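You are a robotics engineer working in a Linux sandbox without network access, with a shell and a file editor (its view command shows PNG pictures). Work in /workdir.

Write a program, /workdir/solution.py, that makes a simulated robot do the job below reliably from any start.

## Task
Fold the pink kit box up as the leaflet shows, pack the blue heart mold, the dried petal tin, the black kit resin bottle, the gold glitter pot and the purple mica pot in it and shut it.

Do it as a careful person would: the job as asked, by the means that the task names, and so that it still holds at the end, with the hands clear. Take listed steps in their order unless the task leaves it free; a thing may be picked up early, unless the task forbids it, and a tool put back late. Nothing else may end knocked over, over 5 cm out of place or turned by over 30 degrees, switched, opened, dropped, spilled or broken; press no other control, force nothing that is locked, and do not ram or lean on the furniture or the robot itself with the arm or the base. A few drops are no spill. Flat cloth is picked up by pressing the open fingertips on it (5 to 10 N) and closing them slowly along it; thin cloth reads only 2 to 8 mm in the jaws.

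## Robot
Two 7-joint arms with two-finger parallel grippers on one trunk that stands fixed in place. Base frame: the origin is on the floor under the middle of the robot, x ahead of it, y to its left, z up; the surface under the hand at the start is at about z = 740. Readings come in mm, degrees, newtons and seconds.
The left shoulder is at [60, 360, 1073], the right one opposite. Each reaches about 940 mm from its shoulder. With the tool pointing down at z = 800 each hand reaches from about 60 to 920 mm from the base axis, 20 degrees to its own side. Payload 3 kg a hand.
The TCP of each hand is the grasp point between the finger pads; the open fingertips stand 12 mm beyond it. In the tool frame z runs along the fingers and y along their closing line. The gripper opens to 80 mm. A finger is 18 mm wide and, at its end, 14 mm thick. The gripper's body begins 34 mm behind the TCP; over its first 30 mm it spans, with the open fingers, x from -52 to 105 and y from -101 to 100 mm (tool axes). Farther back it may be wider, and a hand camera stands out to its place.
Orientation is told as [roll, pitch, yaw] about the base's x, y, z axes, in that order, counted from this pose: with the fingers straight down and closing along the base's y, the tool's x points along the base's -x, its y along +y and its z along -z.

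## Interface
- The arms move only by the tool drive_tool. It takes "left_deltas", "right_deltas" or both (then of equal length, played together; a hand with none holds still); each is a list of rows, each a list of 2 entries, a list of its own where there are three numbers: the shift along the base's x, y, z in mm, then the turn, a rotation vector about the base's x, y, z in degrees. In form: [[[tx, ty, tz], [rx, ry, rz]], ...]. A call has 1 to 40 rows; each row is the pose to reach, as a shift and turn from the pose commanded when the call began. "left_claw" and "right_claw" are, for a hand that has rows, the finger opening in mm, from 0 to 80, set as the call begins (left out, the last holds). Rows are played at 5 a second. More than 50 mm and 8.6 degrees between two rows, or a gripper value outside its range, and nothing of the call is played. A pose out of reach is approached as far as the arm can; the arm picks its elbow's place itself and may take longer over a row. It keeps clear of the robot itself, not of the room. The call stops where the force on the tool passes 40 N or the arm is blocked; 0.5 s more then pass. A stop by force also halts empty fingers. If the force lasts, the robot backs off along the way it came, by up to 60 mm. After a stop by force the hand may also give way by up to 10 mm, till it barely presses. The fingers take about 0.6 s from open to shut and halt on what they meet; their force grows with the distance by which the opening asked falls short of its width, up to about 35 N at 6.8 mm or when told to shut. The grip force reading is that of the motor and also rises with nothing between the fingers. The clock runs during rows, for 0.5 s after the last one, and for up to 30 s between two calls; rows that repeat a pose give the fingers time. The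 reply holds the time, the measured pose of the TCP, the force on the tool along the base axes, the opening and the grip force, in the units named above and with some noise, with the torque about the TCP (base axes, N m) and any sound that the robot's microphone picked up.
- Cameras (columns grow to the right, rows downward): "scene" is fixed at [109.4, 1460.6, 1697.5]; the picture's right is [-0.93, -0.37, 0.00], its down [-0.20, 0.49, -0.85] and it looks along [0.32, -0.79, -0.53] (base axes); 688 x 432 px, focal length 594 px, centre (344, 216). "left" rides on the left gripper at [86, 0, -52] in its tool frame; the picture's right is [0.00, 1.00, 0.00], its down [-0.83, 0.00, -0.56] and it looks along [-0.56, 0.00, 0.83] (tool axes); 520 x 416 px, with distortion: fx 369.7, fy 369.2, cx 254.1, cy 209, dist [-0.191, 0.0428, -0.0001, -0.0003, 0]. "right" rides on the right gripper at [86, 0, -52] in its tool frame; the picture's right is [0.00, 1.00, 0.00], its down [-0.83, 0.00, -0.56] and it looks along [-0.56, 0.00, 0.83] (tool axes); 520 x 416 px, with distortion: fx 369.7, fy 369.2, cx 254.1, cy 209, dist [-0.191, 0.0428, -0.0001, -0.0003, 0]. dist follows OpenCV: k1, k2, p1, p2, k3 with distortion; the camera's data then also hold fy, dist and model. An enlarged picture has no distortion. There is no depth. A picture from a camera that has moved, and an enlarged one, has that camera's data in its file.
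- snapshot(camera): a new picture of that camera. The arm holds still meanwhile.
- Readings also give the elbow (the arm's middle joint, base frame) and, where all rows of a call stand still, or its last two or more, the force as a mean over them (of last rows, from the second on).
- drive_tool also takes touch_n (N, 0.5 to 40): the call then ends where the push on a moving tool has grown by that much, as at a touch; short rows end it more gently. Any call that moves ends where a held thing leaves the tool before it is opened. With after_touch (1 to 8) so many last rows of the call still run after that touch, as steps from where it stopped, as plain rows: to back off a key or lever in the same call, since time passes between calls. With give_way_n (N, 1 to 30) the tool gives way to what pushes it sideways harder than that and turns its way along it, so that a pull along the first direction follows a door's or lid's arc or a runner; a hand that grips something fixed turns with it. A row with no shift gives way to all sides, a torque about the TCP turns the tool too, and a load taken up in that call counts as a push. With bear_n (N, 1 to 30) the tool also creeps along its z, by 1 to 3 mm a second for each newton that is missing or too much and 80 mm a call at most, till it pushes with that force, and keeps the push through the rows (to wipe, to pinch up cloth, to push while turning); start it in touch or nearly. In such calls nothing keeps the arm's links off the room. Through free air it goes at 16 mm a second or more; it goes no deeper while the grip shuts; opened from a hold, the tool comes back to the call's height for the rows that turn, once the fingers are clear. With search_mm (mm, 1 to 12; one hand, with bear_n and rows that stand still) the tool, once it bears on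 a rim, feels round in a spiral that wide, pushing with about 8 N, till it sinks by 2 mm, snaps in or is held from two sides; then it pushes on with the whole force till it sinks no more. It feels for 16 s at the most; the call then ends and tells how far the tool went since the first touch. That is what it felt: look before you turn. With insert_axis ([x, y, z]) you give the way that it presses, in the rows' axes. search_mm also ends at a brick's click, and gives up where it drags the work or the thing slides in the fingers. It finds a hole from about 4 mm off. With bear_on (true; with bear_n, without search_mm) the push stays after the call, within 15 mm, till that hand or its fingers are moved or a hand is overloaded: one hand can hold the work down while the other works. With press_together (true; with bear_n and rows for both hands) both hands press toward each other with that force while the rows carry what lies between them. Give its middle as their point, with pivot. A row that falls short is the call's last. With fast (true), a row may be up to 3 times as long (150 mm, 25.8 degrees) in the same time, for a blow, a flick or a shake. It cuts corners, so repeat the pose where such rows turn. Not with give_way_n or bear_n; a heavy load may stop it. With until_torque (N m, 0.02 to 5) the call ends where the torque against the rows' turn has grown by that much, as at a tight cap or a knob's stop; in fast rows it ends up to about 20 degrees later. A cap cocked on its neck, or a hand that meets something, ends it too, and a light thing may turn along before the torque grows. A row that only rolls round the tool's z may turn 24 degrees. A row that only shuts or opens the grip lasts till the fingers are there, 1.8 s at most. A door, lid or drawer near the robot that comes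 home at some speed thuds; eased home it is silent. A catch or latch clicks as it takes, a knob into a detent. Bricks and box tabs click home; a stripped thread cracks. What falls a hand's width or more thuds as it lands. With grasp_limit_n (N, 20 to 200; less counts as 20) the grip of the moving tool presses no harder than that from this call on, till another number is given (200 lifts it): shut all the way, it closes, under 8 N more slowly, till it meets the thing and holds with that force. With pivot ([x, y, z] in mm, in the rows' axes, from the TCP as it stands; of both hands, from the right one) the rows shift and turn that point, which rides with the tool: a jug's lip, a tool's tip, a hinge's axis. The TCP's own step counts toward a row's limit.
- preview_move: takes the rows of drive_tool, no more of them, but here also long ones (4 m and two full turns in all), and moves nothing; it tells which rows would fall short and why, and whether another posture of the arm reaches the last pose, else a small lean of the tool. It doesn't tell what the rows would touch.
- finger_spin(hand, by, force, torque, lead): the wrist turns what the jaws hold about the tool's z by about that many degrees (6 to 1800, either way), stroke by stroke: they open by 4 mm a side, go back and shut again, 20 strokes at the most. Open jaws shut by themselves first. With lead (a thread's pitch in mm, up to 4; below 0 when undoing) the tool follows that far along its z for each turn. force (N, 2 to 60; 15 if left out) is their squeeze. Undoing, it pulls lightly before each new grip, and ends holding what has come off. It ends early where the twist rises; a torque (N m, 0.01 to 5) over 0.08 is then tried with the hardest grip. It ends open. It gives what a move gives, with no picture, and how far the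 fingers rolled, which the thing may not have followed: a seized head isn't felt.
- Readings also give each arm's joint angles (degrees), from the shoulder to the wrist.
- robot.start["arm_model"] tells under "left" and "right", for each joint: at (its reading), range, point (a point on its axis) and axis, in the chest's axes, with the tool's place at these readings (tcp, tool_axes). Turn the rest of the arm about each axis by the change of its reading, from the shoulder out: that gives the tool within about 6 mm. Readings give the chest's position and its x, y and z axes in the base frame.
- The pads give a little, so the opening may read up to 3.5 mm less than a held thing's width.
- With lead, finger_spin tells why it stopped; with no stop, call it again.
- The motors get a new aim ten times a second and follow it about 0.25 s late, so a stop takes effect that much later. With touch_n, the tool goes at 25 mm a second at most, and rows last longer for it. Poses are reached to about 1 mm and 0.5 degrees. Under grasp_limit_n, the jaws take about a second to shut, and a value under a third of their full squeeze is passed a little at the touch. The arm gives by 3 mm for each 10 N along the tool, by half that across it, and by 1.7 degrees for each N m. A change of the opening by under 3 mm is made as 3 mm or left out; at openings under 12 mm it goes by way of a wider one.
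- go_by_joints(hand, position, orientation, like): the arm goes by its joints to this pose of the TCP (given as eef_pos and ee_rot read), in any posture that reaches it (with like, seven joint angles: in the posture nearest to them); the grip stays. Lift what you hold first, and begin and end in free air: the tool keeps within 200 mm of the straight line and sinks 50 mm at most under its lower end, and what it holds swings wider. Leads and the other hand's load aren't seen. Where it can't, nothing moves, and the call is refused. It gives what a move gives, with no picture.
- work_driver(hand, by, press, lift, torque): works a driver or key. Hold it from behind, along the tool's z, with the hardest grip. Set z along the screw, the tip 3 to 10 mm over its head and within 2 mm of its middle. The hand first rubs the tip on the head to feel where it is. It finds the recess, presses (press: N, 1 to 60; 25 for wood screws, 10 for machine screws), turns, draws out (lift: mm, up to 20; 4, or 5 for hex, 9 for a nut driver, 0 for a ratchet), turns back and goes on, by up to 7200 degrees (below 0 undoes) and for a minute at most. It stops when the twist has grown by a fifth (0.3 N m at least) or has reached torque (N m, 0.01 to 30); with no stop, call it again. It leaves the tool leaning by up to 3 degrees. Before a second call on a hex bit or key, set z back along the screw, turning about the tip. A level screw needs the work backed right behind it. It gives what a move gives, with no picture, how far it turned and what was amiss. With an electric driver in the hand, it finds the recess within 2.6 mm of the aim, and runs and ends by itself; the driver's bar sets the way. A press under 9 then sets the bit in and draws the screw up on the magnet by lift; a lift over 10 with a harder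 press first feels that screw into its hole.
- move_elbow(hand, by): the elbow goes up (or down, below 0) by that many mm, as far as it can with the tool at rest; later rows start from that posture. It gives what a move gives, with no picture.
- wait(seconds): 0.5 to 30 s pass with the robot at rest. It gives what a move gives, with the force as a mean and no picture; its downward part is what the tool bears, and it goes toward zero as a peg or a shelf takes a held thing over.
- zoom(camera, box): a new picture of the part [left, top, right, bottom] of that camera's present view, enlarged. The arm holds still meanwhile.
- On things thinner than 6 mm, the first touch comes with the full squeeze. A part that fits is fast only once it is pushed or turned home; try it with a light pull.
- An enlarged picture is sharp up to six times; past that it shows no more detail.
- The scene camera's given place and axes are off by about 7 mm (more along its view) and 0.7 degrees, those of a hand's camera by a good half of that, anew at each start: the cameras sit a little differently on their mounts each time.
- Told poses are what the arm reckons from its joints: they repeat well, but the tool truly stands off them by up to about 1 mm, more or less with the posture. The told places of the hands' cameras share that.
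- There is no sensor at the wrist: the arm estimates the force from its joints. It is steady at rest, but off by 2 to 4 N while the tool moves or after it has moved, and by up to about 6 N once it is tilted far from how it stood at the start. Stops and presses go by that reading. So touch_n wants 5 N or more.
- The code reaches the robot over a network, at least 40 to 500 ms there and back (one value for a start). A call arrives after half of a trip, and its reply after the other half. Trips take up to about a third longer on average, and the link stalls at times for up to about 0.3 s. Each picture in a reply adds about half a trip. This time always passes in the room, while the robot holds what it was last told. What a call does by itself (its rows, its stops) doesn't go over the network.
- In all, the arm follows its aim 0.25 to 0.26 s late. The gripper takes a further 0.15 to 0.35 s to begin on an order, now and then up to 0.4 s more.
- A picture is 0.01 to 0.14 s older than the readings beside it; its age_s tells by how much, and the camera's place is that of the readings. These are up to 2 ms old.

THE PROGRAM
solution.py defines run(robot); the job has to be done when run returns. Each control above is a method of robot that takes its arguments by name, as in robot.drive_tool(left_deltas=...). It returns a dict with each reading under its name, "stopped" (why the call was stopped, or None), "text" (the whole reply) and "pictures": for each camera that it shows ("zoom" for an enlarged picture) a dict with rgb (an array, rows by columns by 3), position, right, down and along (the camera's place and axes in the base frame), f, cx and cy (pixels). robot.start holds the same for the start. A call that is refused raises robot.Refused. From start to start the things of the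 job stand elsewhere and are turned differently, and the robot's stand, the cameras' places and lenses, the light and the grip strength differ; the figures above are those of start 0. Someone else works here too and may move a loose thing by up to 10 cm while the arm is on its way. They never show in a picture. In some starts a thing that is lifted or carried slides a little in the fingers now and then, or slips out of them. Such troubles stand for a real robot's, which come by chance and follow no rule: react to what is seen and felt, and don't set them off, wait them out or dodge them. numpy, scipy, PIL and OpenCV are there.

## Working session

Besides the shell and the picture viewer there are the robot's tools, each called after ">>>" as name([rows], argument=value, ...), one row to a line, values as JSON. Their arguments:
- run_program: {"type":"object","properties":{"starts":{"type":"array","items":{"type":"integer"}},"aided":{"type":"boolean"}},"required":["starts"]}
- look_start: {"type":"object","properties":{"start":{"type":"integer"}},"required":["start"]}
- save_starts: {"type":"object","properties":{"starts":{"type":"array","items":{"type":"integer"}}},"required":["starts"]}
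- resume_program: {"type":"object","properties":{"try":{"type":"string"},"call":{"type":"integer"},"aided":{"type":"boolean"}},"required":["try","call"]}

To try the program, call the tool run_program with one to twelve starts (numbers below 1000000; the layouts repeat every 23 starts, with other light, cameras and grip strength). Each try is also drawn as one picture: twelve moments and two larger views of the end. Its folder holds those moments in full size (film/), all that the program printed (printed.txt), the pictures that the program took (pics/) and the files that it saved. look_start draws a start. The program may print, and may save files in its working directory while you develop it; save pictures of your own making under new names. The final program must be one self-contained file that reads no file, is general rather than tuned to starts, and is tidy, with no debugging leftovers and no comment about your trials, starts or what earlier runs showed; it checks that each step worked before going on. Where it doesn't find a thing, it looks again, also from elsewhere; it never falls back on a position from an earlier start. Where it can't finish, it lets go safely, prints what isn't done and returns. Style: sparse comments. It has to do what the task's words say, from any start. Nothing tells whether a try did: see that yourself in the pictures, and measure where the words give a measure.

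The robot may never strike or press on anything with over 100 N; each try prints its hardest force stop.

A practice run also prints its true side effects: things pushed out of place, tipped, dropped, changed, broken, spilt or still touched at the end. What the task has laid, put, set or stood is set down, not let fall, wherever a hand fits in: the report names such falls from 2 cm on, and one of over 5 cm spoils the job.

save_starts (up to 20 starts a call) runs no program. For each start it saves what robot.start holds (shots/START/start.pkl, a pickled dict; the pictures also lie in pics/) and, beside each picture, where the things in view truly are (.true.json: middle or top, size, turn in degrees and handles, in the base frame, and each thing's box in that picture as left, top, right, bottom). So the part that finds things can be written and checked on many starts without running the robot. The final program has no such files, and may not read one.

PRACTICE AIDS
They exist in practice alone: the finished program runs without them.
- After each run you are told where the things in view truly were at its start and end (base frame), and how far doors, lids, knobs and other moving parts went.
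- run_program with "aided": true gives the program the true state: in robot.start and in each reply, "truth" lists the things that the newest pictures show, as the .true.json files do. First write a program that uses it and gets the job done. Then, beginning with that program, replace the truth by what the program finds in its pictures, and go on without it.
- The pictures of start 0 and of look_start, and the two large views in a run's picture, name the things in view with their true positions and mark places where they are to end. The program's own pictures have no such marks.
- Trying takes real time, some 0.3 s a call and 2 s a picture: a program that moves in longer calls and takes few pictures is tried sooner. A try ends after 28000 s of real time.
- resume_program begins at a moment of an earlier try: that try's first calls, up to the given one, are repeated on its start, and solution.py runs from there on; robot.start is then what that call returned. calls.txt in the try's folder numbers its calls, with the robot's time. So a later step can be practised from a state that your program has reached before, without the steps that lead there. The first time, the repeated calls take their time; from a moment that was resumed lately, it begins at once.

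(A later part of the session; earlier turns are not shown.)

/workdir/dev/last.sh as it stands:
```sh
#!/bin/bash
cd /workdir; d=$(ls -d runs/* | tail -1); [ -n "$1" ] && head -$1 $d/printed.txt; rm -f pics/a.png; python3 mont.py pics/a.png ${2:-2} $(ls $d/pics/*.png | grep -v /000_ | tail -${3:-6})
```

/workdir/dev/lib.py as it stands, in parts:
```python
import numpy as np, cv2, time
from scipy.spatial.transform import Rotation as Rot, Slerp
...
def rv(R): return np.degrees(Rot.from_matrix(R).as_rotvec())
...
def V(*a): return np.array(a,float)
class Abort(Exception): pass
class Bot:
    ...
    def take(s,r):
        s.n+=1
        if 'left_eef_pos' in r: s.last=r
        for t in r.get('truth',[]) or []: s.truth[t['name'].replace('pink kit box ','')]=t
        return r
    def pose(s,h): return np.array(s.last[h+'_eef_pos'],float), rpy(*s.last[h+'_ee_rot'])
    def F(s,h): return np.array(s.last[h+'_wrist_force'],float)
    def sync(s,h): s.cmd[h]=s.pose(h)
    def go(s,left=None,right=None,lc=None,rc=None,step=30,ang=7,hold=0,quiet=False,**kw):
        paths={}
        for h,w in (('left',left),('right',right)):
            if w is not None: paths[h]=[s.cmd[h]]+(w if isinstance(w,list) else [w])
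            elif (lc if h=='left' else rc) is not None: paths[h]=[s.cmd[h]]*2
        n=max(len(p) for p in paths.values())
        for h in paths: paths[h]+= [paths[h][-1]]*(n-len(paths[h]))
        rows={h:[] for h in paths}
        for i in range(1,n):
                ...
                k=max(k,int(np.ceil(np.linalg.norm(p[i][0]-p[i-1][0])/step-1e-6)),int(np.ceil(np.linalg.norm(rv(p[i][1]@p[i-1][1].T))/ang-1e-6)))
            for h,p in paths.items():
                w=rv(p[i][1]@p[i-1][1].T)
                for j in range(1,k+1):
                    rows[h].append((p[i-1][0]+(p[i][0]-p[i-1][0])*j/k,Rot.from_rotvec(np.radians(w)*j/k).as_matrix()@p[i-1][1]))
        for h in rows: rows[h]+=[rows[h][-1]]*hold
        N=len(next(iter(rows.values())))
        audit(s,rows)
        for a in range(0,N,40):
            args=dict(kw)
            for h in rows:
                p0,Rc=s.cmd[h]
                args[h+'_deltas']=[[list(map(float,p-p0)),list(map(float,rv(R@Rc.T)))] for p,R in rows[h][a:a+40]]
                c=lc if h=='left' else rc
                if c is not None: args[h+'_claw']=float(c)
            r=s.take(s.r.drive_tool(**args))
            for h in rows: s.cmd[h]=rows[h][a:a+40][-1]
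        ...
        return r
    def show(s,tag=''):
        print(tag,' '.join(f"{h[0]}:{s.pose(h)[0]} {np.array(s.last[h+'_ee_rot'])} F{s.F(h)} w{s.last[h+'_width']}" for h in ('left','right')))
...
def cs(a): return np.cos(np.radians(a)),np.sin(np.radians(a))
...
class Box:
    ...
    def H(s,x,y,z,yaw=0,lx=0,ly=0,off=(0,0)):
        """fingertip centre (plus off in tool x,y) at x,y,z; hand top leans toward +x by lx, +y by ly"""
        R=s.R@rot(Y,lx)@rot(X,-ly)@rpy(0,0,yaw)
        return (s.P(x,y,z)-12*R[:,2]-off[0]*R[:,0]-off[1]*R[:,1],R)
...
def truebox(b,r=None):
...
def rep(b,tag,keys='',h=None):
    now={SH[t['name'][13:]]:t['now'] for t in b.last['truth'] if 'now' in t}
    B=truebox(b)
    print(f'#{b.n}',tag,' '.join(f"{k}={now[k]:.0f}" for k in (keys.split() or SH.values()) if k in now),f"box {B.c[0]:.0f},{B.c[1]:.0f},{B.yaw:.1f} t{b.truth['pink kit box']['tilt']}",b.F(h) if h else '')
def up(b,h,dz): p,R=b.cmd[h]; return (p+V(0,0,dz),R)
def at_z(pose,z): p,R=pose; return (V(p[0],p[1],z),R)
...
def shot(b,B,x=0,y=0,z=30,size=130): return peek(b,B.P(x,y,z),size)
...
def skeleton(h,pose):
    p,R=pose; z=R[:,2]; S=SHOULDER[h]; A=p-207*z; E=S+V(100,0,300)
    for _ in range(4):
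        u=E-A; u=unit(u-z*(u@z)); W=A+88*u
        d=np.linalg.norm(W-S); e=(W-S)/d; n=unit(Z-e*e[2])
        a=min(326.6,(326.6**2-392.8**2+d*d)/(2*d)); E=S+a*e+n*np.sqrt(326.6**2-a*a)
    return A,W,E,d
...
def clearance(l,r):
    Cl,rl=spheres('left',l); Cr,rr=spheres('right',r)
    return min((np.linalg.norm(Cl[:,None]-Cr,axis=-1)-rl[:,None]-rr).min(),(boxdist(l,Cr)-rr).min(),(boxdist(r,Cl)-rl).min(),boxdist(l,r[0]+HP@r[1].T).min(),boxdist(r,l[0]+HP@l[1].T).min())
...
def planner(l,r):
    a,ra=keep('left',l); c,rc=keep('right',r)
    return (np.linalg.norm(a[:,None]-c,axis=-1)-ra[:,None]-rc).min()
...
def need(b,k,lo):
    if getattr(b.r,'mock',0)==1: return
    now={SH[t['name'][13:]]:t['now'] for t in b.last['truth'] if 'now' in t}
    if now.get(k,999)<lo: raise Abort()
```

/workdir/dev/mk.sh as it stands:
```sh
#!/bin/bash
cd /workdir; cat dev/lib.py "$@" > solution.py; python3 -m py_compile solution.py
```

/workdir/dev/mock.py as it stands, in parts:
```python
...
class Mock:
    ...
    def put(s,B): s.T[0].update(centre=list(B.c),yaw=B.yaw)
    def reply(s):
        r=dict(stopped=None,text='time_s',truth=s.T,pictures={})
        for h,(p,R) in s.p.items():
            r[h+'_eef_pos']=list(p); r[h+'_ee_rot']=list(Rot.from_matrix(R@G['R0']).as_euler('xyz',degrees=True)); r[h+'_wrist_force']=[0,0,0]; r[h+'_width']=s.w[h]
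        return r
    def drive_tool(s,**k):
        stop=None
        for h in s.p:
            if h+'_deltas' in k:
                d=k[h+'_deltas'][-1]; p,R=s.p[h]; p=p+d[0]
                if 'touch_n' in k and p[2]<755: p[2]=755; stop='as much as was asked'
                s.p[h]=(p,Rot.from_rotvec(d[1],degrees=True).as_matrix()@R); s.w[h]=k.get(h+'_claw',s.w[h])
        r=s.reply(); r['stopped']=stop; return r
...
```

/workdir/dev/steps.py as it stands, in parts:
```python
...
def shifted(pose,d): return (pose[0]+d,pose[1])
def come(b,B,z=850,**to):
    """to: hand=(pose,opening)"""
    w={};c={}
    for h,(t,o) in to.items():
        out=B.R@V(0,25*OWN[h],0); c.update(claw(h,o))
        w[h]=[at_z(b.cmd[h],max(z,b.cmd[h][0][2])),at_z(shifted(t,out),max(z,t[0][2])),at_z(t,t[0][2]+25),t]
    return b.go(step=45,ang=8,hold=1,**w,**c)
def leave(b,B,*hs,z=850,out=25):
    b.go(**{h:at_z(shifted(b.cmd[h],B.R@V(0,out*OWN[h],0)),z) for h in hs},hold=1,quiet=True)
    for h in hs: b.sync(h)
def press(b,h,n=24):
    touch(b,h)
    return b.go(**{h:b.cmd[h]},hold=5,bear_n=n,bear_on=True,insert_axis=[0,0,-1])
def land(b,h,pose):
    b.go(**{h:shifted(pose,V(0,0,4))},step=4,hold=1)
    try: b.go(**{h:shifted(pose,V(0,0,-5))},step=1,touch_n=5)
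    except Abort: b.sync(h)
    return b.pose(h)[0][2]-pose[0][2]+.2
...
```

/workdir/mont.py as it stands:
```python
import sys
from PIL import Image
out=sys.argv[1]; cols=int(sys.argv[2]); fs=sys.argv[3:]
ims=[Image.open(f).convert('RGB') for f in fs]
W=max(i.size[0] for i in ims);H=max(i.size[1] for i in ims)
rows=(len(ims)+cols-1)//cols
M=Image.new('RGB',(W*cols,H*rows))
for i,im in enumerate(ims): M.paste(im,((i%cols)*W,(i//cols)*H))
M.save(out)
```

>>> resume_program(try="032_start5", call=27, aided=true)

```text
start 5: the program ran to its end; ended at 206 s after 53 calls; force stops 0; side effects: none; picture: runs/034_start5/film.png
truly, at the start (base frame, mm): pink kit box middle [640.0, 183.0, 741.0], turned -6.0 degrees; blue heart mold middle [793.0, -162.0, 757.0], turned -76.0 degrees; pink kit box inside top [640.0, 184.0, 743.0], turned -6.0 degrees; dried petal tin middle [671.0, -206.0, 757.0], turned -68.0 degrees; black kit resin bottle middle [760.0, -84.0, 758.0], turned -67.0 degrees; gold glitter pot middle [675.0, -114.0, 759.0], turned -61.0 degrees; purple mica pot middle [597.0, -148.0, 759.0], turned -79.0 degrees; pink kit box left side middle [522.0, 196.0, 741.0], turned to 0.0 degrees (shut 90.0, open 0.0); pink kit box left front ear middle [510.0, 84.0, 741.0], turned to -0.0 degrees (shut 90.0, open 0.0); pink kit box left back ear middle [535.0, 307.0, 741.0], turned to 0.0 degrees (shut 90.0, open 0.0); pink kit box front wall middle [627.0, 70.0, 741.0], turned to -0.0 degrees (shut 90.0, open 0.0); pink kit box wall top middle [624.0, 40.0, 741.0], turned to -0.0 degrees (shut 90.0, open 0.0); pink kit box back wall middle [652.0, 295.0, 741.0], turned to -0.0 degrees (shut 90.0, open 0.0); pink kit box inner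 wall middle [621.0, 11.0, 741.0], turned to -0.0 degrees (shut 90.0, open 0.0); pink kit box right side middle [757.0, 170.0, 741.0], turned to 0.0 degrees (shut 90.0, open 0.0); pink kit box right front ear middle [745.0, 58.0, 741.0], turned to -0.0 degrees (shut 90.0, open 0.0)
truly, at the end (base frame, mm): pink kit box middle [597.0, 214.0, 742.0], turned -6.0 degrees; blue heart mold middle [793.0, -162.0, 757.0], turned -76.0 degrees; pink kit box inside top [597.0, 216.0, 743.0], turned -6.0 degrees; black kit resin bottle middle [760.0, -84.0, 758.0], turned -67.0 degrees; gold glitter pot middle [675.0, -114.0, 759.0], turned -61.0 degrees; pink kit box left back ear middle [543.0, 307.0, 769.0], turned to 81.8 degrees (shut 90.0, open 0.0); pink kit box back wall middle [608.0, 327.0, 742.0], turned to -0.0 degrees (shut 90.0, open 0.0); pink kit box wall top middle [588.0, 130.0, 795.0], turned to 82.4 degrees (shut 90.0, open 0.0); pink kit box right back ear middle [668.0, 295.0, 769.0], turned to 82.6 degrees (shut 90.0, open 0.0); pink kit box inner wall middle [589.0, 140.0, 770.0], turned to 84.1 degrees (shut 90.0, open 0.0); pink kit box front wall middle [588.0, 128.0, 768.0], turned to 88.8 degrees (shut 90.0, open 0.0); pink kit box left side middle [505.0, 223.0, 768.0], turned to 88.7 degrees (shut 90.0, open 0.0); pink kit box right front ear middle [651.0, 125.0, 769.0], turned to 89.5 degrees (shut 90.0, open 0.0); pink kit box left front ear middle [526.0, 137.0, 769.0], turned to 89.5 degrees (shut 90.0, open 0.0); pink kit box right side middle [688.0, 205.0, 768.0], turned to 88.7 degrees (shut 90.0, open 0.0); pink kit box lid middle [619.0, 434.0, 741.0], turned to 0.0 degrees (shut 90.0, open 0.0)
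truly, parts that move: pink kit box left side turns from 90 (shut) to 0 (open) degrees: 0 at the start, 0 to 158.6 on the way, 88.7 at the end; pink kit box left front ear turns from 90 (shut) to 0 (open) degrees: -0 at the start, -68.3 to 155.5 on the way, 89.5 at the end; pink kit box left back ear turns from 90 (shut) to 0 (open) degrees: 0 at the start, -68.3 to 159.4 on the way, 81.8 at the end; pink kit box front wall turns from 90 (shut) to 0 (open) degrees: -0 at the start, -0.1 to 88.9 on the way, 88.8 at the end; pink kit box wall top turns from 90 (shut) to 0 (open) degrees: -0 at the start, -0 to 132.4 on the way, 82.4 at the end; pink kit box back wall turns from 90 (shut) to 0 (open) degrees: -0 at the start, -0.7 to 1 on the way, -0 at the end; pink kit box inner wall turns from 90 (shut) to 0 (open) degrees: -0 at the start, -0.1 to 84.1 on the way, 84.1 at the end; pink kit box right side turns from 90 (shut) to 0 (open) degrees: 0 at the start, 0 to 154.3 on the way, 88.7 at the end
#7 ear end LS=82 RS=87 LF=-32 RF=-32 RB=158 box 591,217,-5.0 t0 [-0.2 -0.1 -1.1]
#8 ear rest LS=82 RS=82 LF=-32 RF=-32 RB=83 box 589,218,-3.7 t0 [ 0.1  0.1 -1.6]
#11 ear end LS=93 RS=82 LF=-32 RF=-32 LB=159 box 592,218,-4.8 t0 [-2.5 -0.8 -0.5]
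#12 ear rest LS=82 RS=82 LF=-32 RF=-32 LB=82 box 595,217,-5.8 t0 [ 0.2 -1.   0.2]
   ?? clearance 110 row 4/17 planner 113 reach 714 ['come:183', 'ear:232', 'ears:242']
#19 ear end LS=82 RS=90 RF=159 LB=82 RB=83 box 592,211,-6.3 t0 [ 0.6  0.2 -0.4]
#20 ear rest RS=84 RF=86 LB=82 RB=83 box 592,211,-6.4 t0 [-1.3 -0.6  0.5]
#23 ear end LS=90 RS=84 LF=156 LB=82 RB=83 box 592,211,-6.2 t0 [-1.7  0.4  0.1]
#24 ear rest LS=83 LF=81 LB=82 RB=83 box 593,211,-6.2 t0 [ 0.1 -1.7 -0.7]
#32 over FW=1 WT=132 IW=13 LS=82 LF=86 RF=86 box 595,216,-6.2 t0 [ 0.3 -3.6  2.1]
#33 rest FW=1 WT=68 IW=5 LS=82 LF=81 RF=86 box 595,216,-6.2 t0 [-0.4  0.2  0. ]
#35 pinched 2.4 FW=2 WT=73 IW=5 LS=82 LF=81 RF=86 box 595,216,-6.0 t0 [ 1.  -1.9  0.4]
#36 raised FW=46 WT=44 IW=-0 LS=82 LF=81 RF=86 box 595,216,-6.0 t1 [ 1.4 -3.1 -2.9]
#37 rest FW=16 WT=65 IW=5 LS=82 LF=81 RF=86 box 595,216,-6.0 t0 [-1.8 -2.6  0.5]
#38 roll 80 FW=43 WT=69 IW=5 LS=82 LF=81 RF=86 box 595,216,-6.0 t0 [-1.6 -3.6 -3.3]
#39 roll 80 FW=85 WT=64 IW=5 LS=80 LF=96 RF=90 box 595,216,-6.2 t0 [-0.9 -5.4 -0.4]
#40 roll 42 FW=87 WT=63 IW=4 LS=82 LF=96 RF=93 box 596,216,-6.0 t0 [-0.2 -3.5  2.2]
#41 roll 42 FW=86 WT=80 IW=10 LS=87 LF=97 RF=91 box 596,216,-6.0 t0 [ 0.4 -2.1  3.1]
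#42 roll 36 FW=88 WT=96 IW=16 LS=92 LF=94 RF=91 box 596,216,-6.0 t0 [-1.9 -1.7  6.8]
   !! stopped in row 4 (right hand): the held thing left the tool; the commanded pose is now the measured one
#43 roll 30 FW=88 WT=96 IW=36 LS=91 LF=90 RF=90 box 596,216,-6.0 t0 [ 1.1 -0.1  1.3]
   !! stopped in row 3 (right hand): the held thing left the tool; the commanded pose is now the measured one
#44 roll 24 FW=89 WT=97 IW=48 LS=91 LF=90 RF=90 box 596,216,-6.2 t0 [-0.6  0.8  0.5]
   !! stopped in row 2 (right hand): the held thing left the tool; the commanded pose is now the measured one
#45 left off FW=89 WT=97 IW=49 LS=91 LF=90 RF=90 box 596,216,-5.9 t0 [-1.4 -1.2  1.8]
#47 down FW=89 WT=98 IW=55 RS=90 LF=90 RF=90 box 596,215,-5.9 t0 [-0.4 -2.   5.6]
#48 pinch 18.2 FW=89 WT=90 IW=72 RS=89 LF=90 RF=90 box 596,213,-5.8 t0 [-0.9 -0.9  6.5]
#50 open FW=89 WT=82 IW=84 LS=89 LF=90 RF=90 box 597,214,-5.8 t0 [ 0.2 -1.2  1.6]
#51 free LS=89 LF=90 RF=90 LB=82 RB=83 FW=89 WT=82 IW=84 BW=-0 box 597,214,-5.8 t0
```

```bash
cd /workdir; bash dev/last.sh "" 2 3; tail -9 runs/034_start5/calls.txt
```

```text
72 197.2 s drive_tool
73 197.3 s snapshot
74 197.6 s zoom
75 199.6 s drive_tool
76 201.7 s drive_tool
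77 201.8 s zoom
78 204.6 s drive_tool
79 206.3 s drive_tool
80 206.4 s zoom
```

View /workdir/pics/a.png

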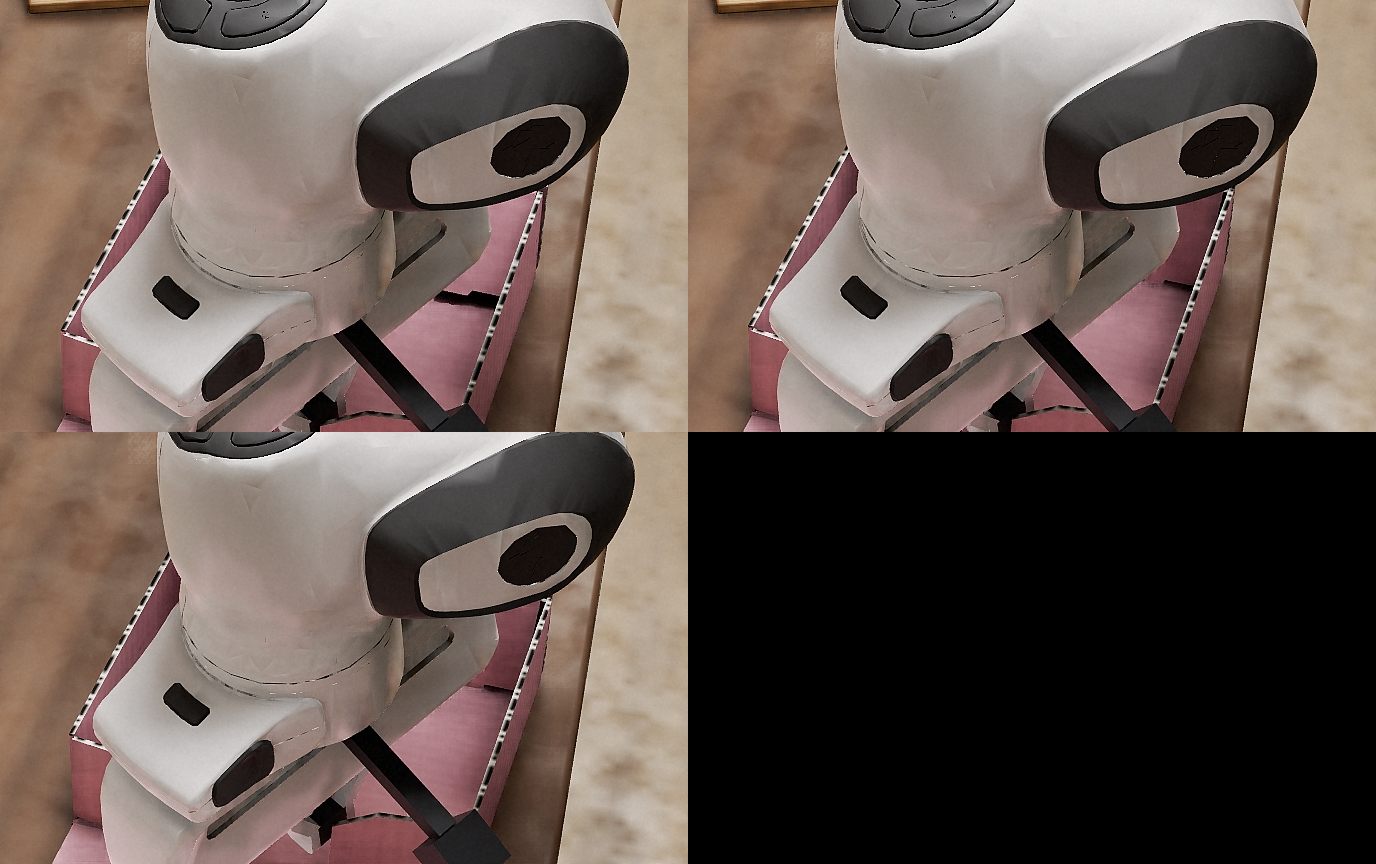

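```bash
cd /workdir
python3 - <<'E'
s=open('dev/lib.py').read()
old=s[s.index("        for a in range(0,N,40):"):s.index("    def show(")]
new='''        a=0; again=0
        while a<N:
            args=dict(kw)
            for h in rows:
                p0,Rc=s.cmd[h]
                args[h+'_deltas']=[[list(map(float,p-p0)),list(map(float,rv(R@Rc.T)))] for p,R in rows[h][a:a+40]]
                c=lc if h=='left' else rc
                if c is not None: args[h+'_claw']=float(c)
            r=s.take(s.r.drive_tool(**args))
            for h in rows: s.cmd[h]=rows[h][a:a+40][-1]
            if r['stopped'] and 'held thing left' in r['stopped'] and not carry and again<8:
                for h in ('left','right'):
                    if h in rows: s.sync(h)
                a+=max(0,int(re.search(r'row (\\d+)',r['text']).group(1))-2); again+=1; print('   (slip stop)')
                continue
            a+=40
            extra=[l for l in r['text'].split('\\n') if not l.startswith(('time_s','left_','right_','chest','left joints allow','right joints allow','stops so far')) and 'as much as was asked' not in l]
            if extra: print('   !!',' | '.join(extra))
            if r['stopped'] and 'passed its limit' in r['stopped']: raise Abort()
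            off=[h for h in rows if np.linalg.norm(s.pose(h)[0]-s.cmd[h][0])>14 and 'bear_n' not in kw]
            if 'bear_n' in kw and not r['stopped']:
                for h in rows: s.sync(h)
                continue
            if r['stopped'] or off:
                if off and not r['stopped'] and not quiet: print('   !! off',off,[s.pose(h)[0]-s.cmd[h][0] for h in off])
                for h in rows: s.sync(h)
                break
        return r
'''
s=s.replace(old,new).replace("quiet=False,**kw","quiet=False,carry=False,**kw").replace("import numpy as np, cv2, time","import numpy as np, cv2, time, re")
open('dev/lib.py','w').write(s)
E
cat > dev/e3.py <<'E'
def main(b):
    B=truebox(b); w='right'; x=20
    O=lambda u,z,l,o: B.H(x,u-86.5,z,0,0,-l,(0,-o/2))
    b.go(right=O(-2,20,15,24),rc=24,step=8,ang=3,hold=2); rep(b,'24',K,w)
    leave(b,B,'left',out=200,z=900); rep(b,'left off',K,w)
    b.go(right=O(-2,22,0,24),step=3,ang=3,hold=1)
    rep(b,'down',K,w)
    shot(b,B,0,-80,size=110)
    b.go(right=B.H(x,-83,22),rc=0,step=3,hold=4)
    rep(b,f'pinch {b.last["right_width"]} {b.last["right_gripper_force"]}',K,w)
    for i in range(2):
        b.go(rc=0,hold=4); rep(b,f'pinch {b.last["right_width"]} {b.last["right_gripper_force"]}',K,w)
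    shot(b,B,0,-80,size=110)
    b.go(rc=40,hold=4)
    rep(b,'open',K,w)
    leave(b,B,'right',out=50,z=870)
    rep(b,'free')
    shot(b,B,0,-80,size=110); shot(b,B,-60,-80,10,size=45)
E
bash dev/mk.sh dev/steps.py dev/e3.py
```

```text
(no output)
```

>>> resume_program(try="034_start5", call=71, aided=true)

```text
start 5: the program ran to its end; ended at 214 s after 14 calls; force stops 0; side effects: none; picture: runs/035_start5/film.png
truly, at the start (base frame, mm): pink kit box middle [640.0, 183.0, 741.0], turned -6.0 degrees; blue heart mold middle [793.0, -162.0, 757.0], turned -76.0 degrees; pink kit box inside top [640.0, 184.0, 743.0], turned -6.0 degrees; dried petal tin middle [671.0, -206.0, 757.0], turned -68.0 degrees; black kit resin bottle middle [760.0, -84.0, 758.0], turned -67.0 degrees; gold glitter pot middle [675.0, -114.0, 759.0], turned -61.0 degrees; purple mica pot middle [597.0, -148.0, 759.0], turned -79.0 degrees; pink kit box left side middle [522.0, 196.0, 741.0], turned to 0.0 degrees (shut 90.0, open 0.0); pink kit box left front ear middle [510.0, 84.0, 741.0], turned to -0.0 degrees (shut 90.0, open 0.0); pink kit box left back ear middle [535.0, 307.0, 741.0], turned to 0.0 degrees (shut 90.0, open 0.0); pink kit box front wall middle [627.0, 70.0, 741.0], turned to -0.0 degrees (shut 90.0, open 0.0); pink kit box wall top middle [624.0, 40.0, 741.0], turned to -0.0 degrees (shut 90.0, open 0.0); pink kit box back wall middle [652.0, 295.0, 741.0], turned to -0.0 degrees (shut 90.0, open 0.0); pink kit box inner wall middle [621.0, 11.0, 741.0], turned to -0.0 degrees (shut 90.0, open 0.0); pink kit box right side middle [757.0, 170.0, 741.0], turned to 0.0 degrees (shut 90.0, open 0.0); pink kit box right front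 ear middle [745.0, 58.0, 741.0], turned to -0.0 degrees (shut 90.0, open 0.0)
truly, at the end (base frame, mm): pink kit box middle [596.0, 214.0, 742.0], turned -6.0 degrees; blue heart mold middle [793.0, -162.0, 757.0], turned -76.0 degrees; pink kit box inside top [596.0, 216.0, 743.0], turned -6.0 degrees; black kit resin bottle middle [760.0, -84.0, 758.0], turned -67.0 degrees; gold glitter pot middle [675.0, -114.0, 759.0], turned -61.0 degrees; pink kit box wall top middle [587.0, 130.0, 795.0], turned to 76.2 degrees (shut 90.0, open 0.0); pink kit box front wall middle [586.0, 127.0, 768.0], turned to 89.0 degrees (shut 90.0, open 0.0); pink kit box inner wall middle [588.0, 138.0, 771.0], turned to 93.9 degrees (shut 90.0, open 0.0); pink kit box right front ear middle [649.0, 124.0, 769.0], turned to 89.5 degrees (shut 90.0, open 0.0); pink kit box left front ear middle [524.0, 138.0, 769.0], turned to 89.5 degrees (shut 90.0, open 0.0); pink kit box lid middle [619.0, 434.0, 741.0], turned to 0.0 degrees (shut 90.0, open 0.0); pink kit box lid flap middle [630.0, 537.0, 742.0], turned to 0.0 degrees (shut 90.0, open 0.0); pink kit box left lid wing middle [512.0, 449.0, 742.0], turned to 0.1 degrees (shut 90.0, open 0.0); pink kit box right side middle [687.0, 204.0, 768.0], turned to 88.4 degrees (shut 90.0, open 0.0); pink kit box left side middle [504.0, 224.0, 768.0], turned to 88.4 degrees (shut 90.0, open 0.0); pink kit box right lid wing middle [726.0, 426.0, 742.0], turned to 0.1 degrees (shut 90.0, open 0.0)
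truly, parts that move: pink kit box left side turns from 90 (shut) to 0 (open) degrees: 0 at the start, 0 to 93.1 on the way, 88.4 at the end; pink kit box left front ear turns from 90 (shut) to 0 (open) degrees: -0 at the start, -32.1 to 155.5 on the way, 89.5 at the end; pink kit box left back ear turns from 90 (shut) to 0 (open) degrees: 0 at the start, -32 to 159.4 on the way, 64.4 at the end; pink kit box front wall turns from 90 (shut) to 0 (open) degrees: -0 at the start, -0.1 to 89.7 on the way, 89 at the end; pink kit box wall top turns from 90 (shut) to 0 (open) degrees: -0 at the start, -0 to 132.4 on the way, 76.2 at the end; pink kit box back wall turns from 90 (shut) to 0 (open) degrees: -0 at the start, -0.7 to 1 on the way, -0 at the end; pink kit box inner wall turns from 90 (shut) to 0 (open) degrees: -0 at the start, -0.1 to 93.9 on the way, 93.9 at the end; pink kit box right side turns from 90 (shut) to 0 (open) degrees: 0 at the start, 0 to 90.1 on the way, 88.4 at the end
   (slip stop)
#2 24 FW=89 WT=98 IW=54 LS=91 RS=90 LF=90 RF=90 box 596,216,-6.2 t0 [-0.1  0.3  4.9]
#3 left off FW=89 WT=98 IW=54 LS=91 RS=90 LF=90 RF=90 box 595,216,-6.1 t0 [-2.7 -1.5  4.5]
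#4 down FW=89 WT=98 IW=58 LS=91 RS=90 LF=90 RF=90 box 596,215,-6.2 t0 [-1.  -1.5  4.4]
#6 pinch 17.1 40.6 FW=89 WT=84 IW=81 LS=89 RS=89 LF=90 RF=90 box 595,212,-6.0 t0 [ 0.6 -0.1  5. ]
#7 pinch 17.1 38.8 FW=90 WT=83 IW=83 LS=89 RS=89 LF=90 RF=90 box 595,213,-6.0 t0 [ 0.4 -1.2  4.9]
#8 pinch 16.8 38.3 FW=90 WT=81 IW=84 LS=89 RS=89 LF=90 RF=90 box 595,213,-6.0 t0 [ 0.4 -1.2  4.7]
#10 open FW=89 WT=76 IW=94 LS=88 RS=88 LF=90 RF=90 box 596,214,-6.2 t0 [ 0.3 -0.7  0.8]
#11 free LS=88 RS=88 LF=90 RF=90 LB=64 FW=89 WT=76 IW=94 BW=-0 LID=0 LW=0 RW=0 FL=0 box 596,214,-6.2 t0
```

```bash
cd /workdir; bash dev/last.sh "" 2 4
```

```text
(no output)
```

View /workdir/pics/a.png

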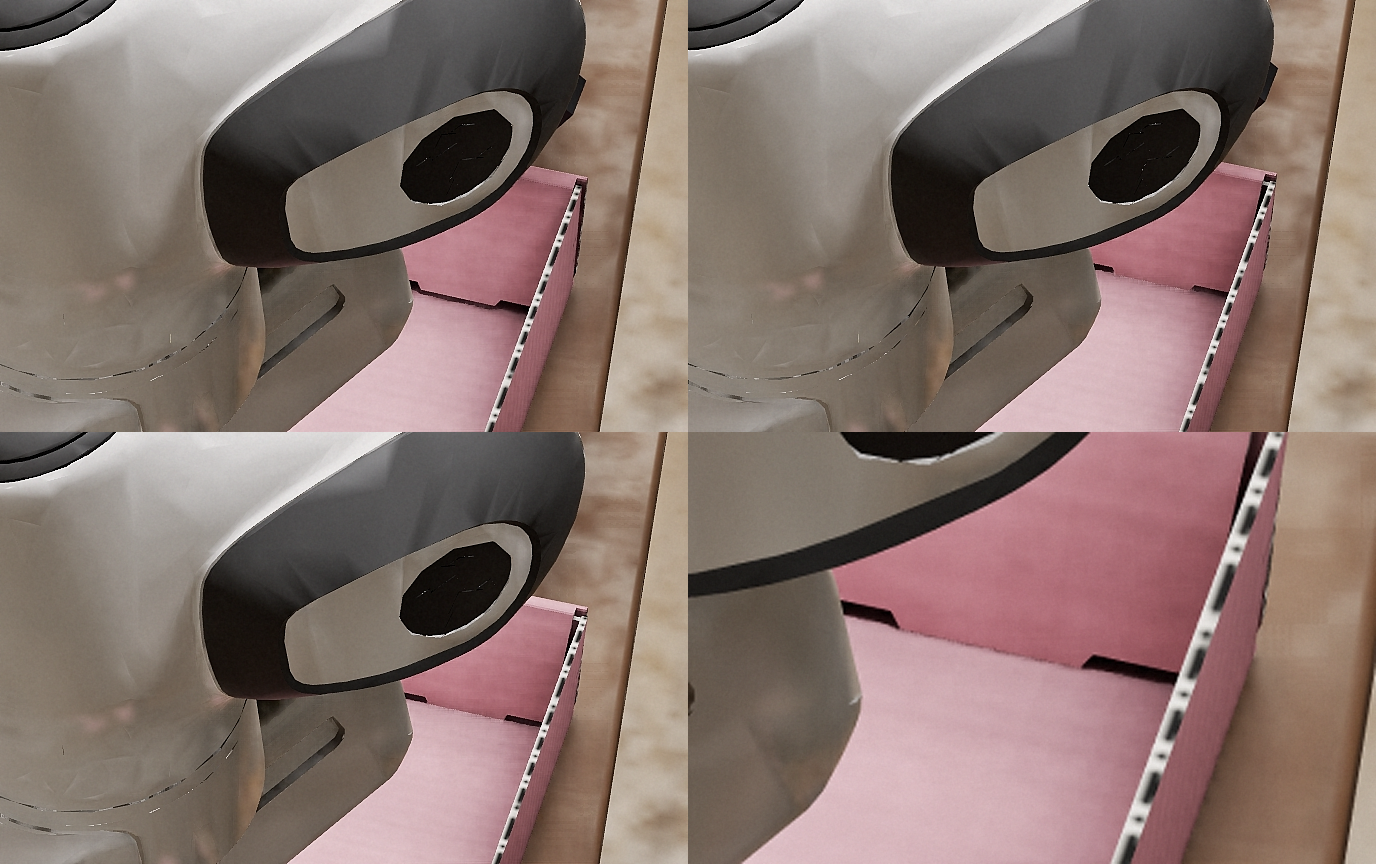

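```bash
cd /workdir; cat > dev/e3.py <<'E'
def main(b):
    B=truebox(b); w='right'; x=20
    O=lambda u,z,l,o: B.H(x,u-86.5,z,0,0,-l,(0,-o/2))
    b.go(right=O(-2,20,15,24),rc=24,step=8,ang=3,hold=2); rep(b,'24',K,w)
    b.go(left=up(b,'left',90),quiet=True); b.sync('left'); b.go(left=shifted(b.cmd['left'],V(-60,150,80))); rep(b,'left off',K,w)
    b.go(right=O(-2,15,0,24),step=3,ang=3,hold=1)
    rep(b,'down',K,w)
    for i in range(4):
        b.go(right=B.H(x,-82,15),rc=0,step=3,hold=4)
        rep(b,f'pinch {b.last["right_width"]} {b.last["right_gripper_force"]}',K,w)
        b.go(rc=26,hold=2); rep(b,'open',K,w)
    leave(b,B,'right',out=0,z=870)
    rep(b,'free')
    shot(b,B,0,-80,size=110); shot(b,B,-60,-80,10,size=45)
E
bash dev/mk.sh dev/steps.py dev/e3.py
```

```text
(no output)
```

>>> resume_program(try="034_start5", call=71, aided=true)

```text
start 5: the program ran to its end; ended at 221 s after 17 calls; force stops 0; side effects: none; picture: runs/036_start5/film.png
truly, at the start (base frame, mm): pink kit box middle [640.0, 183.0, 741.0], turned -6.0 degrees; blue heart mold middle [793.0, -162.0, 757.0], turned -76.0 degrees; pink kit box inside top [640.0, 184.0, 743.0], turned -6.0 degrees; dried petal tin middle [671.0, -206.0, 757.0], turned -68.0 degrees; black kit resin bottle middle [760.0, -84.0, 758.0], turned -67.0 degrees; gold glitter pot middle [675.0, -114.0, 759.0], turned -61.0 degrees; purple mica pot middle [597.0, -148.0, 759.0], turned -79.0 degrees; pink kit box left side middle [522.0, 196.0, 741.0], turned to 0.0 degrees (shut 90.0, open 0.0); pink kit box left front ear middle [510.0, 84.0, 741.0], turned to -0.0 degrees (shut 90.0, open 0.0); pink kit box left back ear middle [535.0, 307.0, 741.0], turned to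 0.0 degrees (shut 90.0, open 0.0); pink kit box front wall middle [627.0, 70.0, 741.0], turned to -0.0 degrees (shut 90.0, open 0.0); pink kit box wall top middle [624.0, 40.0, 741.0], turned to -0.0 degrees (shut 90.0, open 0.0); pink kit box back wall middle [652.0, 295.0, 741.0], turned to -0.0 degrees (shut 90.0, open 0.0); pink kit box inner wall middle [621.0, 11.0, 741.0], turned to -0.0 degrees (shut 90.0, open 0.0); pink kit box right side middle [757.0, 170.0, 741.0], turned to 0.0 degrees (shut 90.0, open 0.0); pink kit box right front ear middle [745.0, 58.0, 741.0], turned to -0.0 degrees (shut 90.0, open 0.0)
truly, at the end (base frame, mm): pink kit box middle [595.0, 217.0, 741.0], turned -6.0 degrees; blue heart mold middle [793.0, -162.0, 757.0], turned -76.0 degrees; pink kit box inside top [595.0, 218.0, 743.0], turned -6.0 degrees; black kit resin bottle middle [760.0, -84.0, 758.0], turned -67.0 degrees; pink kit box wall top middle [586.0, 134.0, 795.0], turned to 84.9 degrees (shut 90.0, open 0.0); pink kit box inner wall middle [587.0, 137.0, 769.0], turned to 94.3 degrees (shut 90.0, open 0.0); pink kit box front wall middle [586.0, 130.0, 768.0], turned to 89.5 degrees (shut 90.0, open 0.0); pink kit box right side middle [687.0, 207.0, 768.0], turned to 88.9 degrees (shut 90.0, open 0.0); pink kit box left side middle [504.0, 226.0, 768.0], turned to 88.9 degrees (shut 90.0, open 0.0); pink kit box left lid wing middle [511.0, 451.0, 742.0], turned to 0.1 degrees (shut 90.0, open 0.0); pink kit box left back ear middle [541.0, 310.0, 769.0], turned to 81.5 degrees (shut 90.0, open 0.0); pink kit box lid middle [618.0, 437.0, 741.0], turned to -0.0 degrees (shut 90.0, open 0.0); pink kit box right back ear middle [667.0, 297.0, 769.0], turned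 to 82.2 degrees (shut 90.0, open 0.0); pink kit box back wall middle [607.0, 329.0, 741.0], turned to -0.0 degrees (shut 90.0, open 0.0); pink kit box lid flap middle [629.0, 540.0, 742.0], turned to 0.0 degrees (shut 90.0, open 0.0); pink kit box right lid wing middle [725.0, 429.0, 742.0], turned to 0.1 degrees (shut 90.0, open 0.0)
truly, parts that move: pink kit box left side turns from 90 (shut) to 0 (open) degrees: 0 at the start, 0 to 91.1 on the way, 88.9 at the end; pink kit box left front ear turns from 90 (shut) to 0 (open) degrees: -0 at the start, -0 to -0 on the way, -0 at the end; pink kit box left back ear turns from 90 (shut) to 0 (open) degrees: 0 at the start, 0 to 82.1 on the way, 81.5 at the end; pink kit box front wall turns from 90 (shut) to 0 (open) degrees: -0 at the start, -0 to 89.9 on the way, 89.5 at the end; pink kit box wall top turns from 90 (shut) to 0 (open) degrees: -0 at the start, -0 to 97.7 on the way, 84.9 at the end; pink kit box back wall turns from 90 (shut) to 0 (open) degrees: -0 at the start, -0.2 to 0.3 on the way, -0 at the end; pink kit box inner wall turns from 90 (shut) to 0 (open) degrees: -0 at the start, -0 to 107.2 on the way, 94.3 at the end; pink kit box right side turns from 90 (shut) to 0 (open) degrees: 0 at the start, 0 to 90 on the way, 88.9 at the end
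   (slip stop)
#2 24 FW=89 WT=98 IW=54 LS=91 RS=90 box 596,216,-6.2 t0 [-0.5  0.1  4.8]
#4 left off FW=89 WT=97 IW=54 LS=91 RS=90 box 595,216,-6.0 t0 [-0.9 -1.3  4.2]
#5 down FW=89 WT=98 IW=61 LS=91 RS=90 box 595,215,-6.0 t0 [-0.7 -3.   7.5]
#6 pinch 9.1 42.8 FW=90 WT=73 IW=107 LS=88 RS=88 box 595,217,-6.0 t0 [ 1.3 -0.4  4.9]
   !! heard: click, click
#7 open FW=90 WT=82 IW=98 LS=89 RS=89 box 595,216,-6.0 t0 [ 1.1 -0.1  0.3]
#8 pinch 9.1 42.8 FW=90 WT=82 IW=98 LS=89 RS=89 box 595,217,-6.0 t0 [1.3 0.  0.3]
#9 open FW=90 WT=82 IW=97 LS=89 RS=89 box 595,217,-6.0 t0 [ 1.1 -0.2  0.3]
#10 pinch 9.1 42.9 FW=90 WT=83 IW=97 LS=89 RS=89 box 595,217,-6.0 t0 [ 1.3 -0.1  0.4]
#11 open FW=90 WT=84 IW=96 LS=89 RS=89 box 595,217,-6.0 t0 [ 1.2 -0.2  0.4]
#12 pinch 9.1 42.5 FW=90 WT=85 IW=96 LS=89 RS=89 box 595,217,-6.0 t0 [ 1.  -0.4  0.3]
#13 open FW=90 WT=85 IW=94 LS=89 RS=89 box 595,217,-6.0 t0 [ 1.1 -0.2  0.3]
#14 free LS=89 RS=89 LB=82 RB=82 FW=90 WT=85 IW=94 BW=-0 LID=-0 LW=0 box 595,217,-6.0 t0
```

```bash
cd /workdir
cat > dev/lid.py <<'E'
KL='BW LID LW RW FL LB RB'
def crease(b,w,o,H,L,top,key):
    """H(r,z): leading lower edge of the fingers r outside the hinge"""
    z0=land(b,w,H(L+6,3))+3
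    if b.F(o)[2]<12: press(b,o)
    at=lambda pts: [H(r,z+z0) for r,z in pts]
    arc=lambda r,ts: [(r*cs(t)[0],r*cs(t)[1]) for t in ts]
    A=lambda t,r=L-6: (r*cs(t)[0]+1.5*cs(t)[1]-3,1.5+r*cs(t)[1]-1.5*cs(t)[0])
    b.go(**{w:at(arc(L-7,(0,0,0,0,3,10,20,30,40)))},step=4)
    rep(b,f'z0 {z0:.1f} pass1',key,w)
    b.go(**{w:at([(L+8,22),(L+8,6),(L+4,2),(L-9,2)]+arc(L-9,(3,8,18,33))+arc(L-13,(55,))+arc(L-11,(78,))+[A(t) for t in range(90,min(top,135)+1,15)])},step=4,hold=1)
    rep(b,'pass2',key,w)
    need(b,key,60)
    if top>135:
        b.go(**{w:at([A(t) for t in (145,155,165,175)])},step=4,hold=1)
        rep(b,'over',key,w)
        b.go(**{w:b.cmd[w]},hold=5,bear_n=14,insert_axis=[0,0,-1])
        rep(b,'bear',key,w)
    b.go(**{w:at([A(t) for t in (160,140,120,100) if t<top]+[(10,L+15)])},step=12,hold=1,quiet=True); b.sync(w)
    rep(b,'rest',KL,w)
def slide2(b,G,x=20):
    B=truebox(b)
    b.go(right=B.H(x,-83,15),rc=0,step=3,hold=3)
    b.go(right=G.H(x,-83,15),step=10,ang=2,hold=1)
    if getattr(b.r,'mock',0)==1: b.r.put(G); b.take(b.r.reply())
    b.go(rc=40,hold=2); leave(b,G,'right',out=0); rep(b,'slid')
def wings(b):
    for s in (1,-1):
        B=truebox(b)
        H=lambda r,z: B.H(s*(86.5+13.3+r),264,z,-90,0,15)
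        if s==1: come(b,B,right=(B.H(0,152,12,0,0,-15),0),left=(H(52,14),0))
        else: b.go(left=[at_z(b.cmd['left'],830),at_z(H(52,14),830),H(52,14)],step=25,hold=1)
        crease(b,'left','right',H,44,175,'RW' if s>0 else 'LW')
    B=truebox(b)
    H=lambda r,z: B.H(0,300+9+r,z,-90)
    b.go(left=[at_z(b.cmd['left'],830),at_z(H(52,14),830),H(52,14)],step=25,hold=1)
    crease(b,'left','right',H,44.5,105,'FL')
    b.go(right=up(b,'right',90),left=up(b,'left',50),quiet=True); b.sync('right')
    shot(b,B,0,150,size=200)
def raise_back(b):
    B=truebox(b)
    def G(a,l,o=0,r=213.5,d=24):
        return B.H(0,86.5+r*cs(a)[0]-d*cs(l)[1]+o,1.5+r*cs(a)[1]+d*cs(l)[0],0,0,-l)
    come(b,B,right=(B.H(0,-83,28,0,25,0),40),left=(G(0,-25,5),70))
    b.go(left=G(0,-25),lc=0,rc=0,step=3,hold=3); rep(b,f'pinched {b.last["left_width"]} {b.last["right_width"]}',KL,'left')
    for As in ((10,20,30,45),(60,75),(85,93)):
        b.go(left=[G(a,-25+a*.72) for a in As],step=12,ang=4,hold=1,carry=True); rep(b,'raised',KL,'left')
    b.go(left=[G(a,-25+a*.72) for a in (80,65,52)],step=12,ang=4,hold=1,carry=True); rep(b,'back',KL,'left')
    b.go(lc=60,hold=2); b.go(left=up(b,'left',60)); rep(b,'rest',KL,'left')
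    shot(b,B,0,100,60,size=200)
E
cat > dev/e3.py <<'E'
def main(b):
    if getattr(b.r,'mock',0)==1:
        B=Box((595,215),-8); b.r.put(B); b.take(b.r.reply()); b.go(left=B.H(-80,200,200),right=B.H(20,-83,15))
    slide2(b,Box((600,88),-9)); wings(b); raise_back(b)
E
bash dev/mk.sh dev/steps.py dev/lid.py dev/e3.py; python3 dev/mock.py 5
```

```text
5    ?? clearance -58 row 6/8 planner -49 reach 563 ['raise_back:336', 'main:343', 'run:175']
5    ?? clearance -47 row 0/17 planner -47 reach 557 ['raise_back:337', 'main:343', 'run:175']
```

```bash
cd /workdir; cat > t8.py <<'E'
exec(open('dev/lib.py').read())
B=Box((600,88),-9)
def G(x,a,l,r=211,d=24,yaw=0): return B.H(x,86.5+r*cs(a)[0]-d*cs(l)[1],1.5+r*cs(a)[1]+d*cs(l)[0],yaw,0,-l)
for n,r in (('front -30',B.H(-45,-83,35,0,-30,0)),('front -30 y180',B.H(-45,-83,30,180,-30,0)),('side',B.H(-91.5,-55,32,90,0,-35)),('side-90',B.H(-91.5,-55,32,-90,0,-25)),('front +30',B.H(45,-83,30,0,30,0))):
  for x,yaw in ((0,0),(0,-180),(50,-180),(-50,0)):
    L=[G(x,a,-25+.72*a,yaw=yaw) for a in (75,85,93)]
    print(n,x,yaw,np.round([clearance(l,r) for l in L]),np.round([planner(l,r) for l in L]),round(skeleton('right',r)[3]),round(skeleton('left',L[-1])[3]))
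E
python3 t8.py
```

```text
front -30 0 0 [76. 71. 51.] [77. 52. 37.] 490 563
front -30 0 -180 [76. 71. 47.] [77. 52. 37.] 490 563
front -30 50 -180 [119. 110.  82.] [98. 71. 37.] 490 606
front -30 -50 0 [40. 30. 21.] [68. 42. 17.] 490 521
front -30 y180 0 0 [91. 64. 36.] [81. 56. 42.] 491 563
front -30 y180 0 -180 [91. 64. 36.] [81. 56. 42.] 491 563
front -30 y180 50 -180 [102.  69.  44.] [101.  74.  40.] 491 606
front -30 y180 -50 0 [67. 40. 21.] [72. 47. 16.] 491 521
side 0 0 [128.  96.  63.] [83. 41.  9.] 479 563
side 0 -180 [127.  96.  63.] [83. 41.  9.] 479 563
side 50 -180 [141. 106.  77.] [102.  67.  41.] 479 606
side -50 0 [94. 59. 40.] [74. 29. -9.] 479 521
side-90 0 0 [77. 63. 34.] [94. 56. 29.] 477 563
side-90 0 -180 [77. 63. 33.] [94. 56. 29.] 477 563
side-90 50 -180 [110.  74.  47.] [111.  68.  33.] 477 606
side-90 -50 0 [56. 44.  6.] [79. 37.  2.] 477 521
front +30 0 0 [41.  5. -7.] [ 27.  -6. -22.] 685 563
front +30 0 -180 [ 41.   2. -18.] [ 27.  -6. -22.] 685 563
front +30 50 -180 [ 29. -18. -50.] [ 13. -30. -44.] 685 606
front +30 -50 0 [73. 49. 35.] [ 57.  25. -15.] 685 521
```

```bash
cd /workdir; sed -i 's/right=(B.H(0,-83,28,0,25,0),40)/right=(B.H(-25,-83,33,0,-27,0),40)/; s/r=213.5,d=24/r=211.5,d=24/' dev/lid.py; bash dev/mk.sh dev/steps.py dev/lid.py dev/e3.py; python3 dev/mock.py 5
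```

```text
(no output)
```

>>> resume_program(try="036_start5", call=78, aided=true)

```text
start 5: the program ran to its end; ended at 269 s after 21 calls; force stops 0; side effects: kit box lid is still touched; picture: runs/037_start5/film.png
truly, at the start (base frame, mm): pink kit box middle [640.0, 183.0, 741.0], turned -6.0 degrees; blue heart mold middle [793.0, -162.0, 757.0], turned -76.0 degrees; pink kit box inside top [640.0, 184.0, 743.0], turned -6.0 degrees; dried petal tin middle [671.0, -206.0, 757.0], turned -68.0 degrees; black kit resin bottle middle [760.0, -84.0, 758.0], turned -67.0 degrees; gold glitter pot middle [675.0, -114.0, 759.0], turned -61.0 degrees; purple mica pot middle [597.0, -148.0, 759.0], turned -79.0 degrees; pink kit box left side middle [522.0, 196.0, 741.0], turned to 0.0 degrees (shut 90.0, open 0.0); pink kit box left front ear middle [510.0, 84.0, 741.0], turned to -0.0 degrees (shut 90.0, open 0.0); pink kit box left back ear middle [535.0, 307.0, 741.0], turned to 0.0 degrees (shut 90.0, open 0.0); pink kit box front wall middle [627.0, 70.0, 741.0], turned to -0.0 degrees (shut 90.0, open 0.0); pink kit box wall top middle [624.0, 40.0, 741.0], turned to -0.0 degrees (shut 90.0, open 0.0); pink kit box back wall middle [652.0, 295.0, 741.0], turned to -0.0 degrees (shut 90.0, open 0.0); pink kit box inner wall middle [621.0, 11.0, 741.0], turned to -0.0 degrees (shut 90.0, open 0.0); pink kit box right side middle [757.0, 170.0, 741.0], turned to 0.0 degrees (shut 90.0, open 0.0); pink kit box right front ear middle [745.0, 58.0, 741.0], turned to -0.0 degrees (shut 90.0, open 0.0)
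truly, at the end (base frame, mm): pink kit box middle [601.0, 88.0, 742.0], turned -11.0 degrees; blue heart mold middle [793.0, -162.0, 757.0], turned -76.0 degrees; black kit resin bottle middle [760.0, -84.0, 758.0], turned -67.0 degrees; pink kit box back wall middle [623.0, 199.0, 741.0], turned to -0.1 degrees (shut 90.0, open 0.0); pink kit box left lid wing middle [541.0, 329.0, 747.0], turned to 15.1 degrees (shut 90.0, open 0.0); pink kit box lid middle [645.0, 305.0, 741.0], turned to 0.1 degrees (shut 90.0, open 0.0); pink kit box right back ear middle [680.0, 161.0, 769.0], turned to 82.2 degrees (shut 90.0, open 0.0); pink kit box left back ear middle [557.0, 186.0, 769.0], turned to 81.5 degrees (shut 90.0, open 0.0); pink kit box right lid wing middle [729.0, 291.0, 762.0], turned to 95.1 degrees (shut 90.0, open 0.0); pink kit box lid flap middle [665.0, 406.0, 742.0], turned to 0.1 degrees (shut 90.0, open 0.0); pink kit box right side middle [691.0, 70.0, 768.0], turned to 88.8 degrees (shut 90.0, open 0.0); pink kit box left side middle [511.0, 106.0, 768.0], turned to 88.8 degrees (shut 90.0, open 0.0); pink kit box inner wall middle [585.0, 10.0, 769.0], turned to 96.1 degrees (shut 90.0, open 0.0); kit goods board middle [694.0, -152.0, 744.0], turned -71.0 degrees; kit box leaflet middle [1031.0, 215.0, 873.0], turned -96.0 degrees
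truly, parts that move: pink kit box left side turns from 90 (shut) to 0 (open) degrees: 0 at the start, 0 to 91.1 on the way, 88.8 at the end; pink kit box left front ear turns from 90 (shut) to 0 (open) degrees: -0 at the start, -0 to -0 on the way, -0 at the end; pink kit box left back ear turns from 90 (shut) to 0 (open) degrees: 0 at the start, 0 to 82.1 on the way, 81.5 at the end; pink kit box front wall turns from 90 (shut) to 0 (open) degrees: -0 at the start, -0 to 89.9 on the way, 89.5 at the end; pink kit box wall top turns from 90 (shut) to 0 (open) degrees: -0 at the start, -0 to 97.7 on the way, 82.9 at the end; pink kit box back wall turns from 90 (shut) to 0 (open) degrees: -0 at the start, -0.2 to 0.3 on the way, -0.1 at the end; pink kit box inner wall turns from 90 (shut) to 0 (open) degrees: -0 at the start, -0 to 107.2 on the way, 96.1 at the end; pink kit box right side turns from 90 (shut) to 0 (open) degrees: 0 at the start, 0 to 90 on the way, 88.8 at the end
#4 slid LS=89 RS=89 LB=82 RB=82 FW=90 WT=83 IW=96 LW=0 FL=0 box 600,89,-9.0 t0 
#10 z0 2.8 pass1 RW=33 box 605,89,-7.0 t0 [ 9.5  4.3 -1.2]
#12 pass2 RW=128 box 606,89,-6.2 t0 [ 2.9 -2.9  1.6]
#13 over RW=169 box 606,89,-6.2 t0 [-1.9 -0.4  2.1]
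#14 bear RW=172 box 606,89,-6.2 t0 [-7.7 -3.1 15.1]
#15 rest BW=-0 LID=0 LW=0 RW=95 FL=0 LB=82 RB=82 box 606,89,-6.2 t0 [-0.5 -1.1 -0.8]
   ?? clearance 5 row 6/16 planner 47 reach 614 ['wings:321', 'main:343', 'run:175']
#19 z0 2.5 pass1 LW=12 box 607,89,-8.3 t0 [-9.   4.3 -3.2]
#21 pass2 LW=15 box 601,88,-11.2 t0 [-0.4 -0.5 -1.7]
abort l:[564.3 361.9 783.8] [  0.  -15.3 -96. ] F[-0.4 -0.5 -1.7] w0.0 r:[631.1 235.2 755.5] [15.2 -0.6 -9.3] F[ 4.4 -6.8 24.3] w0.0
```

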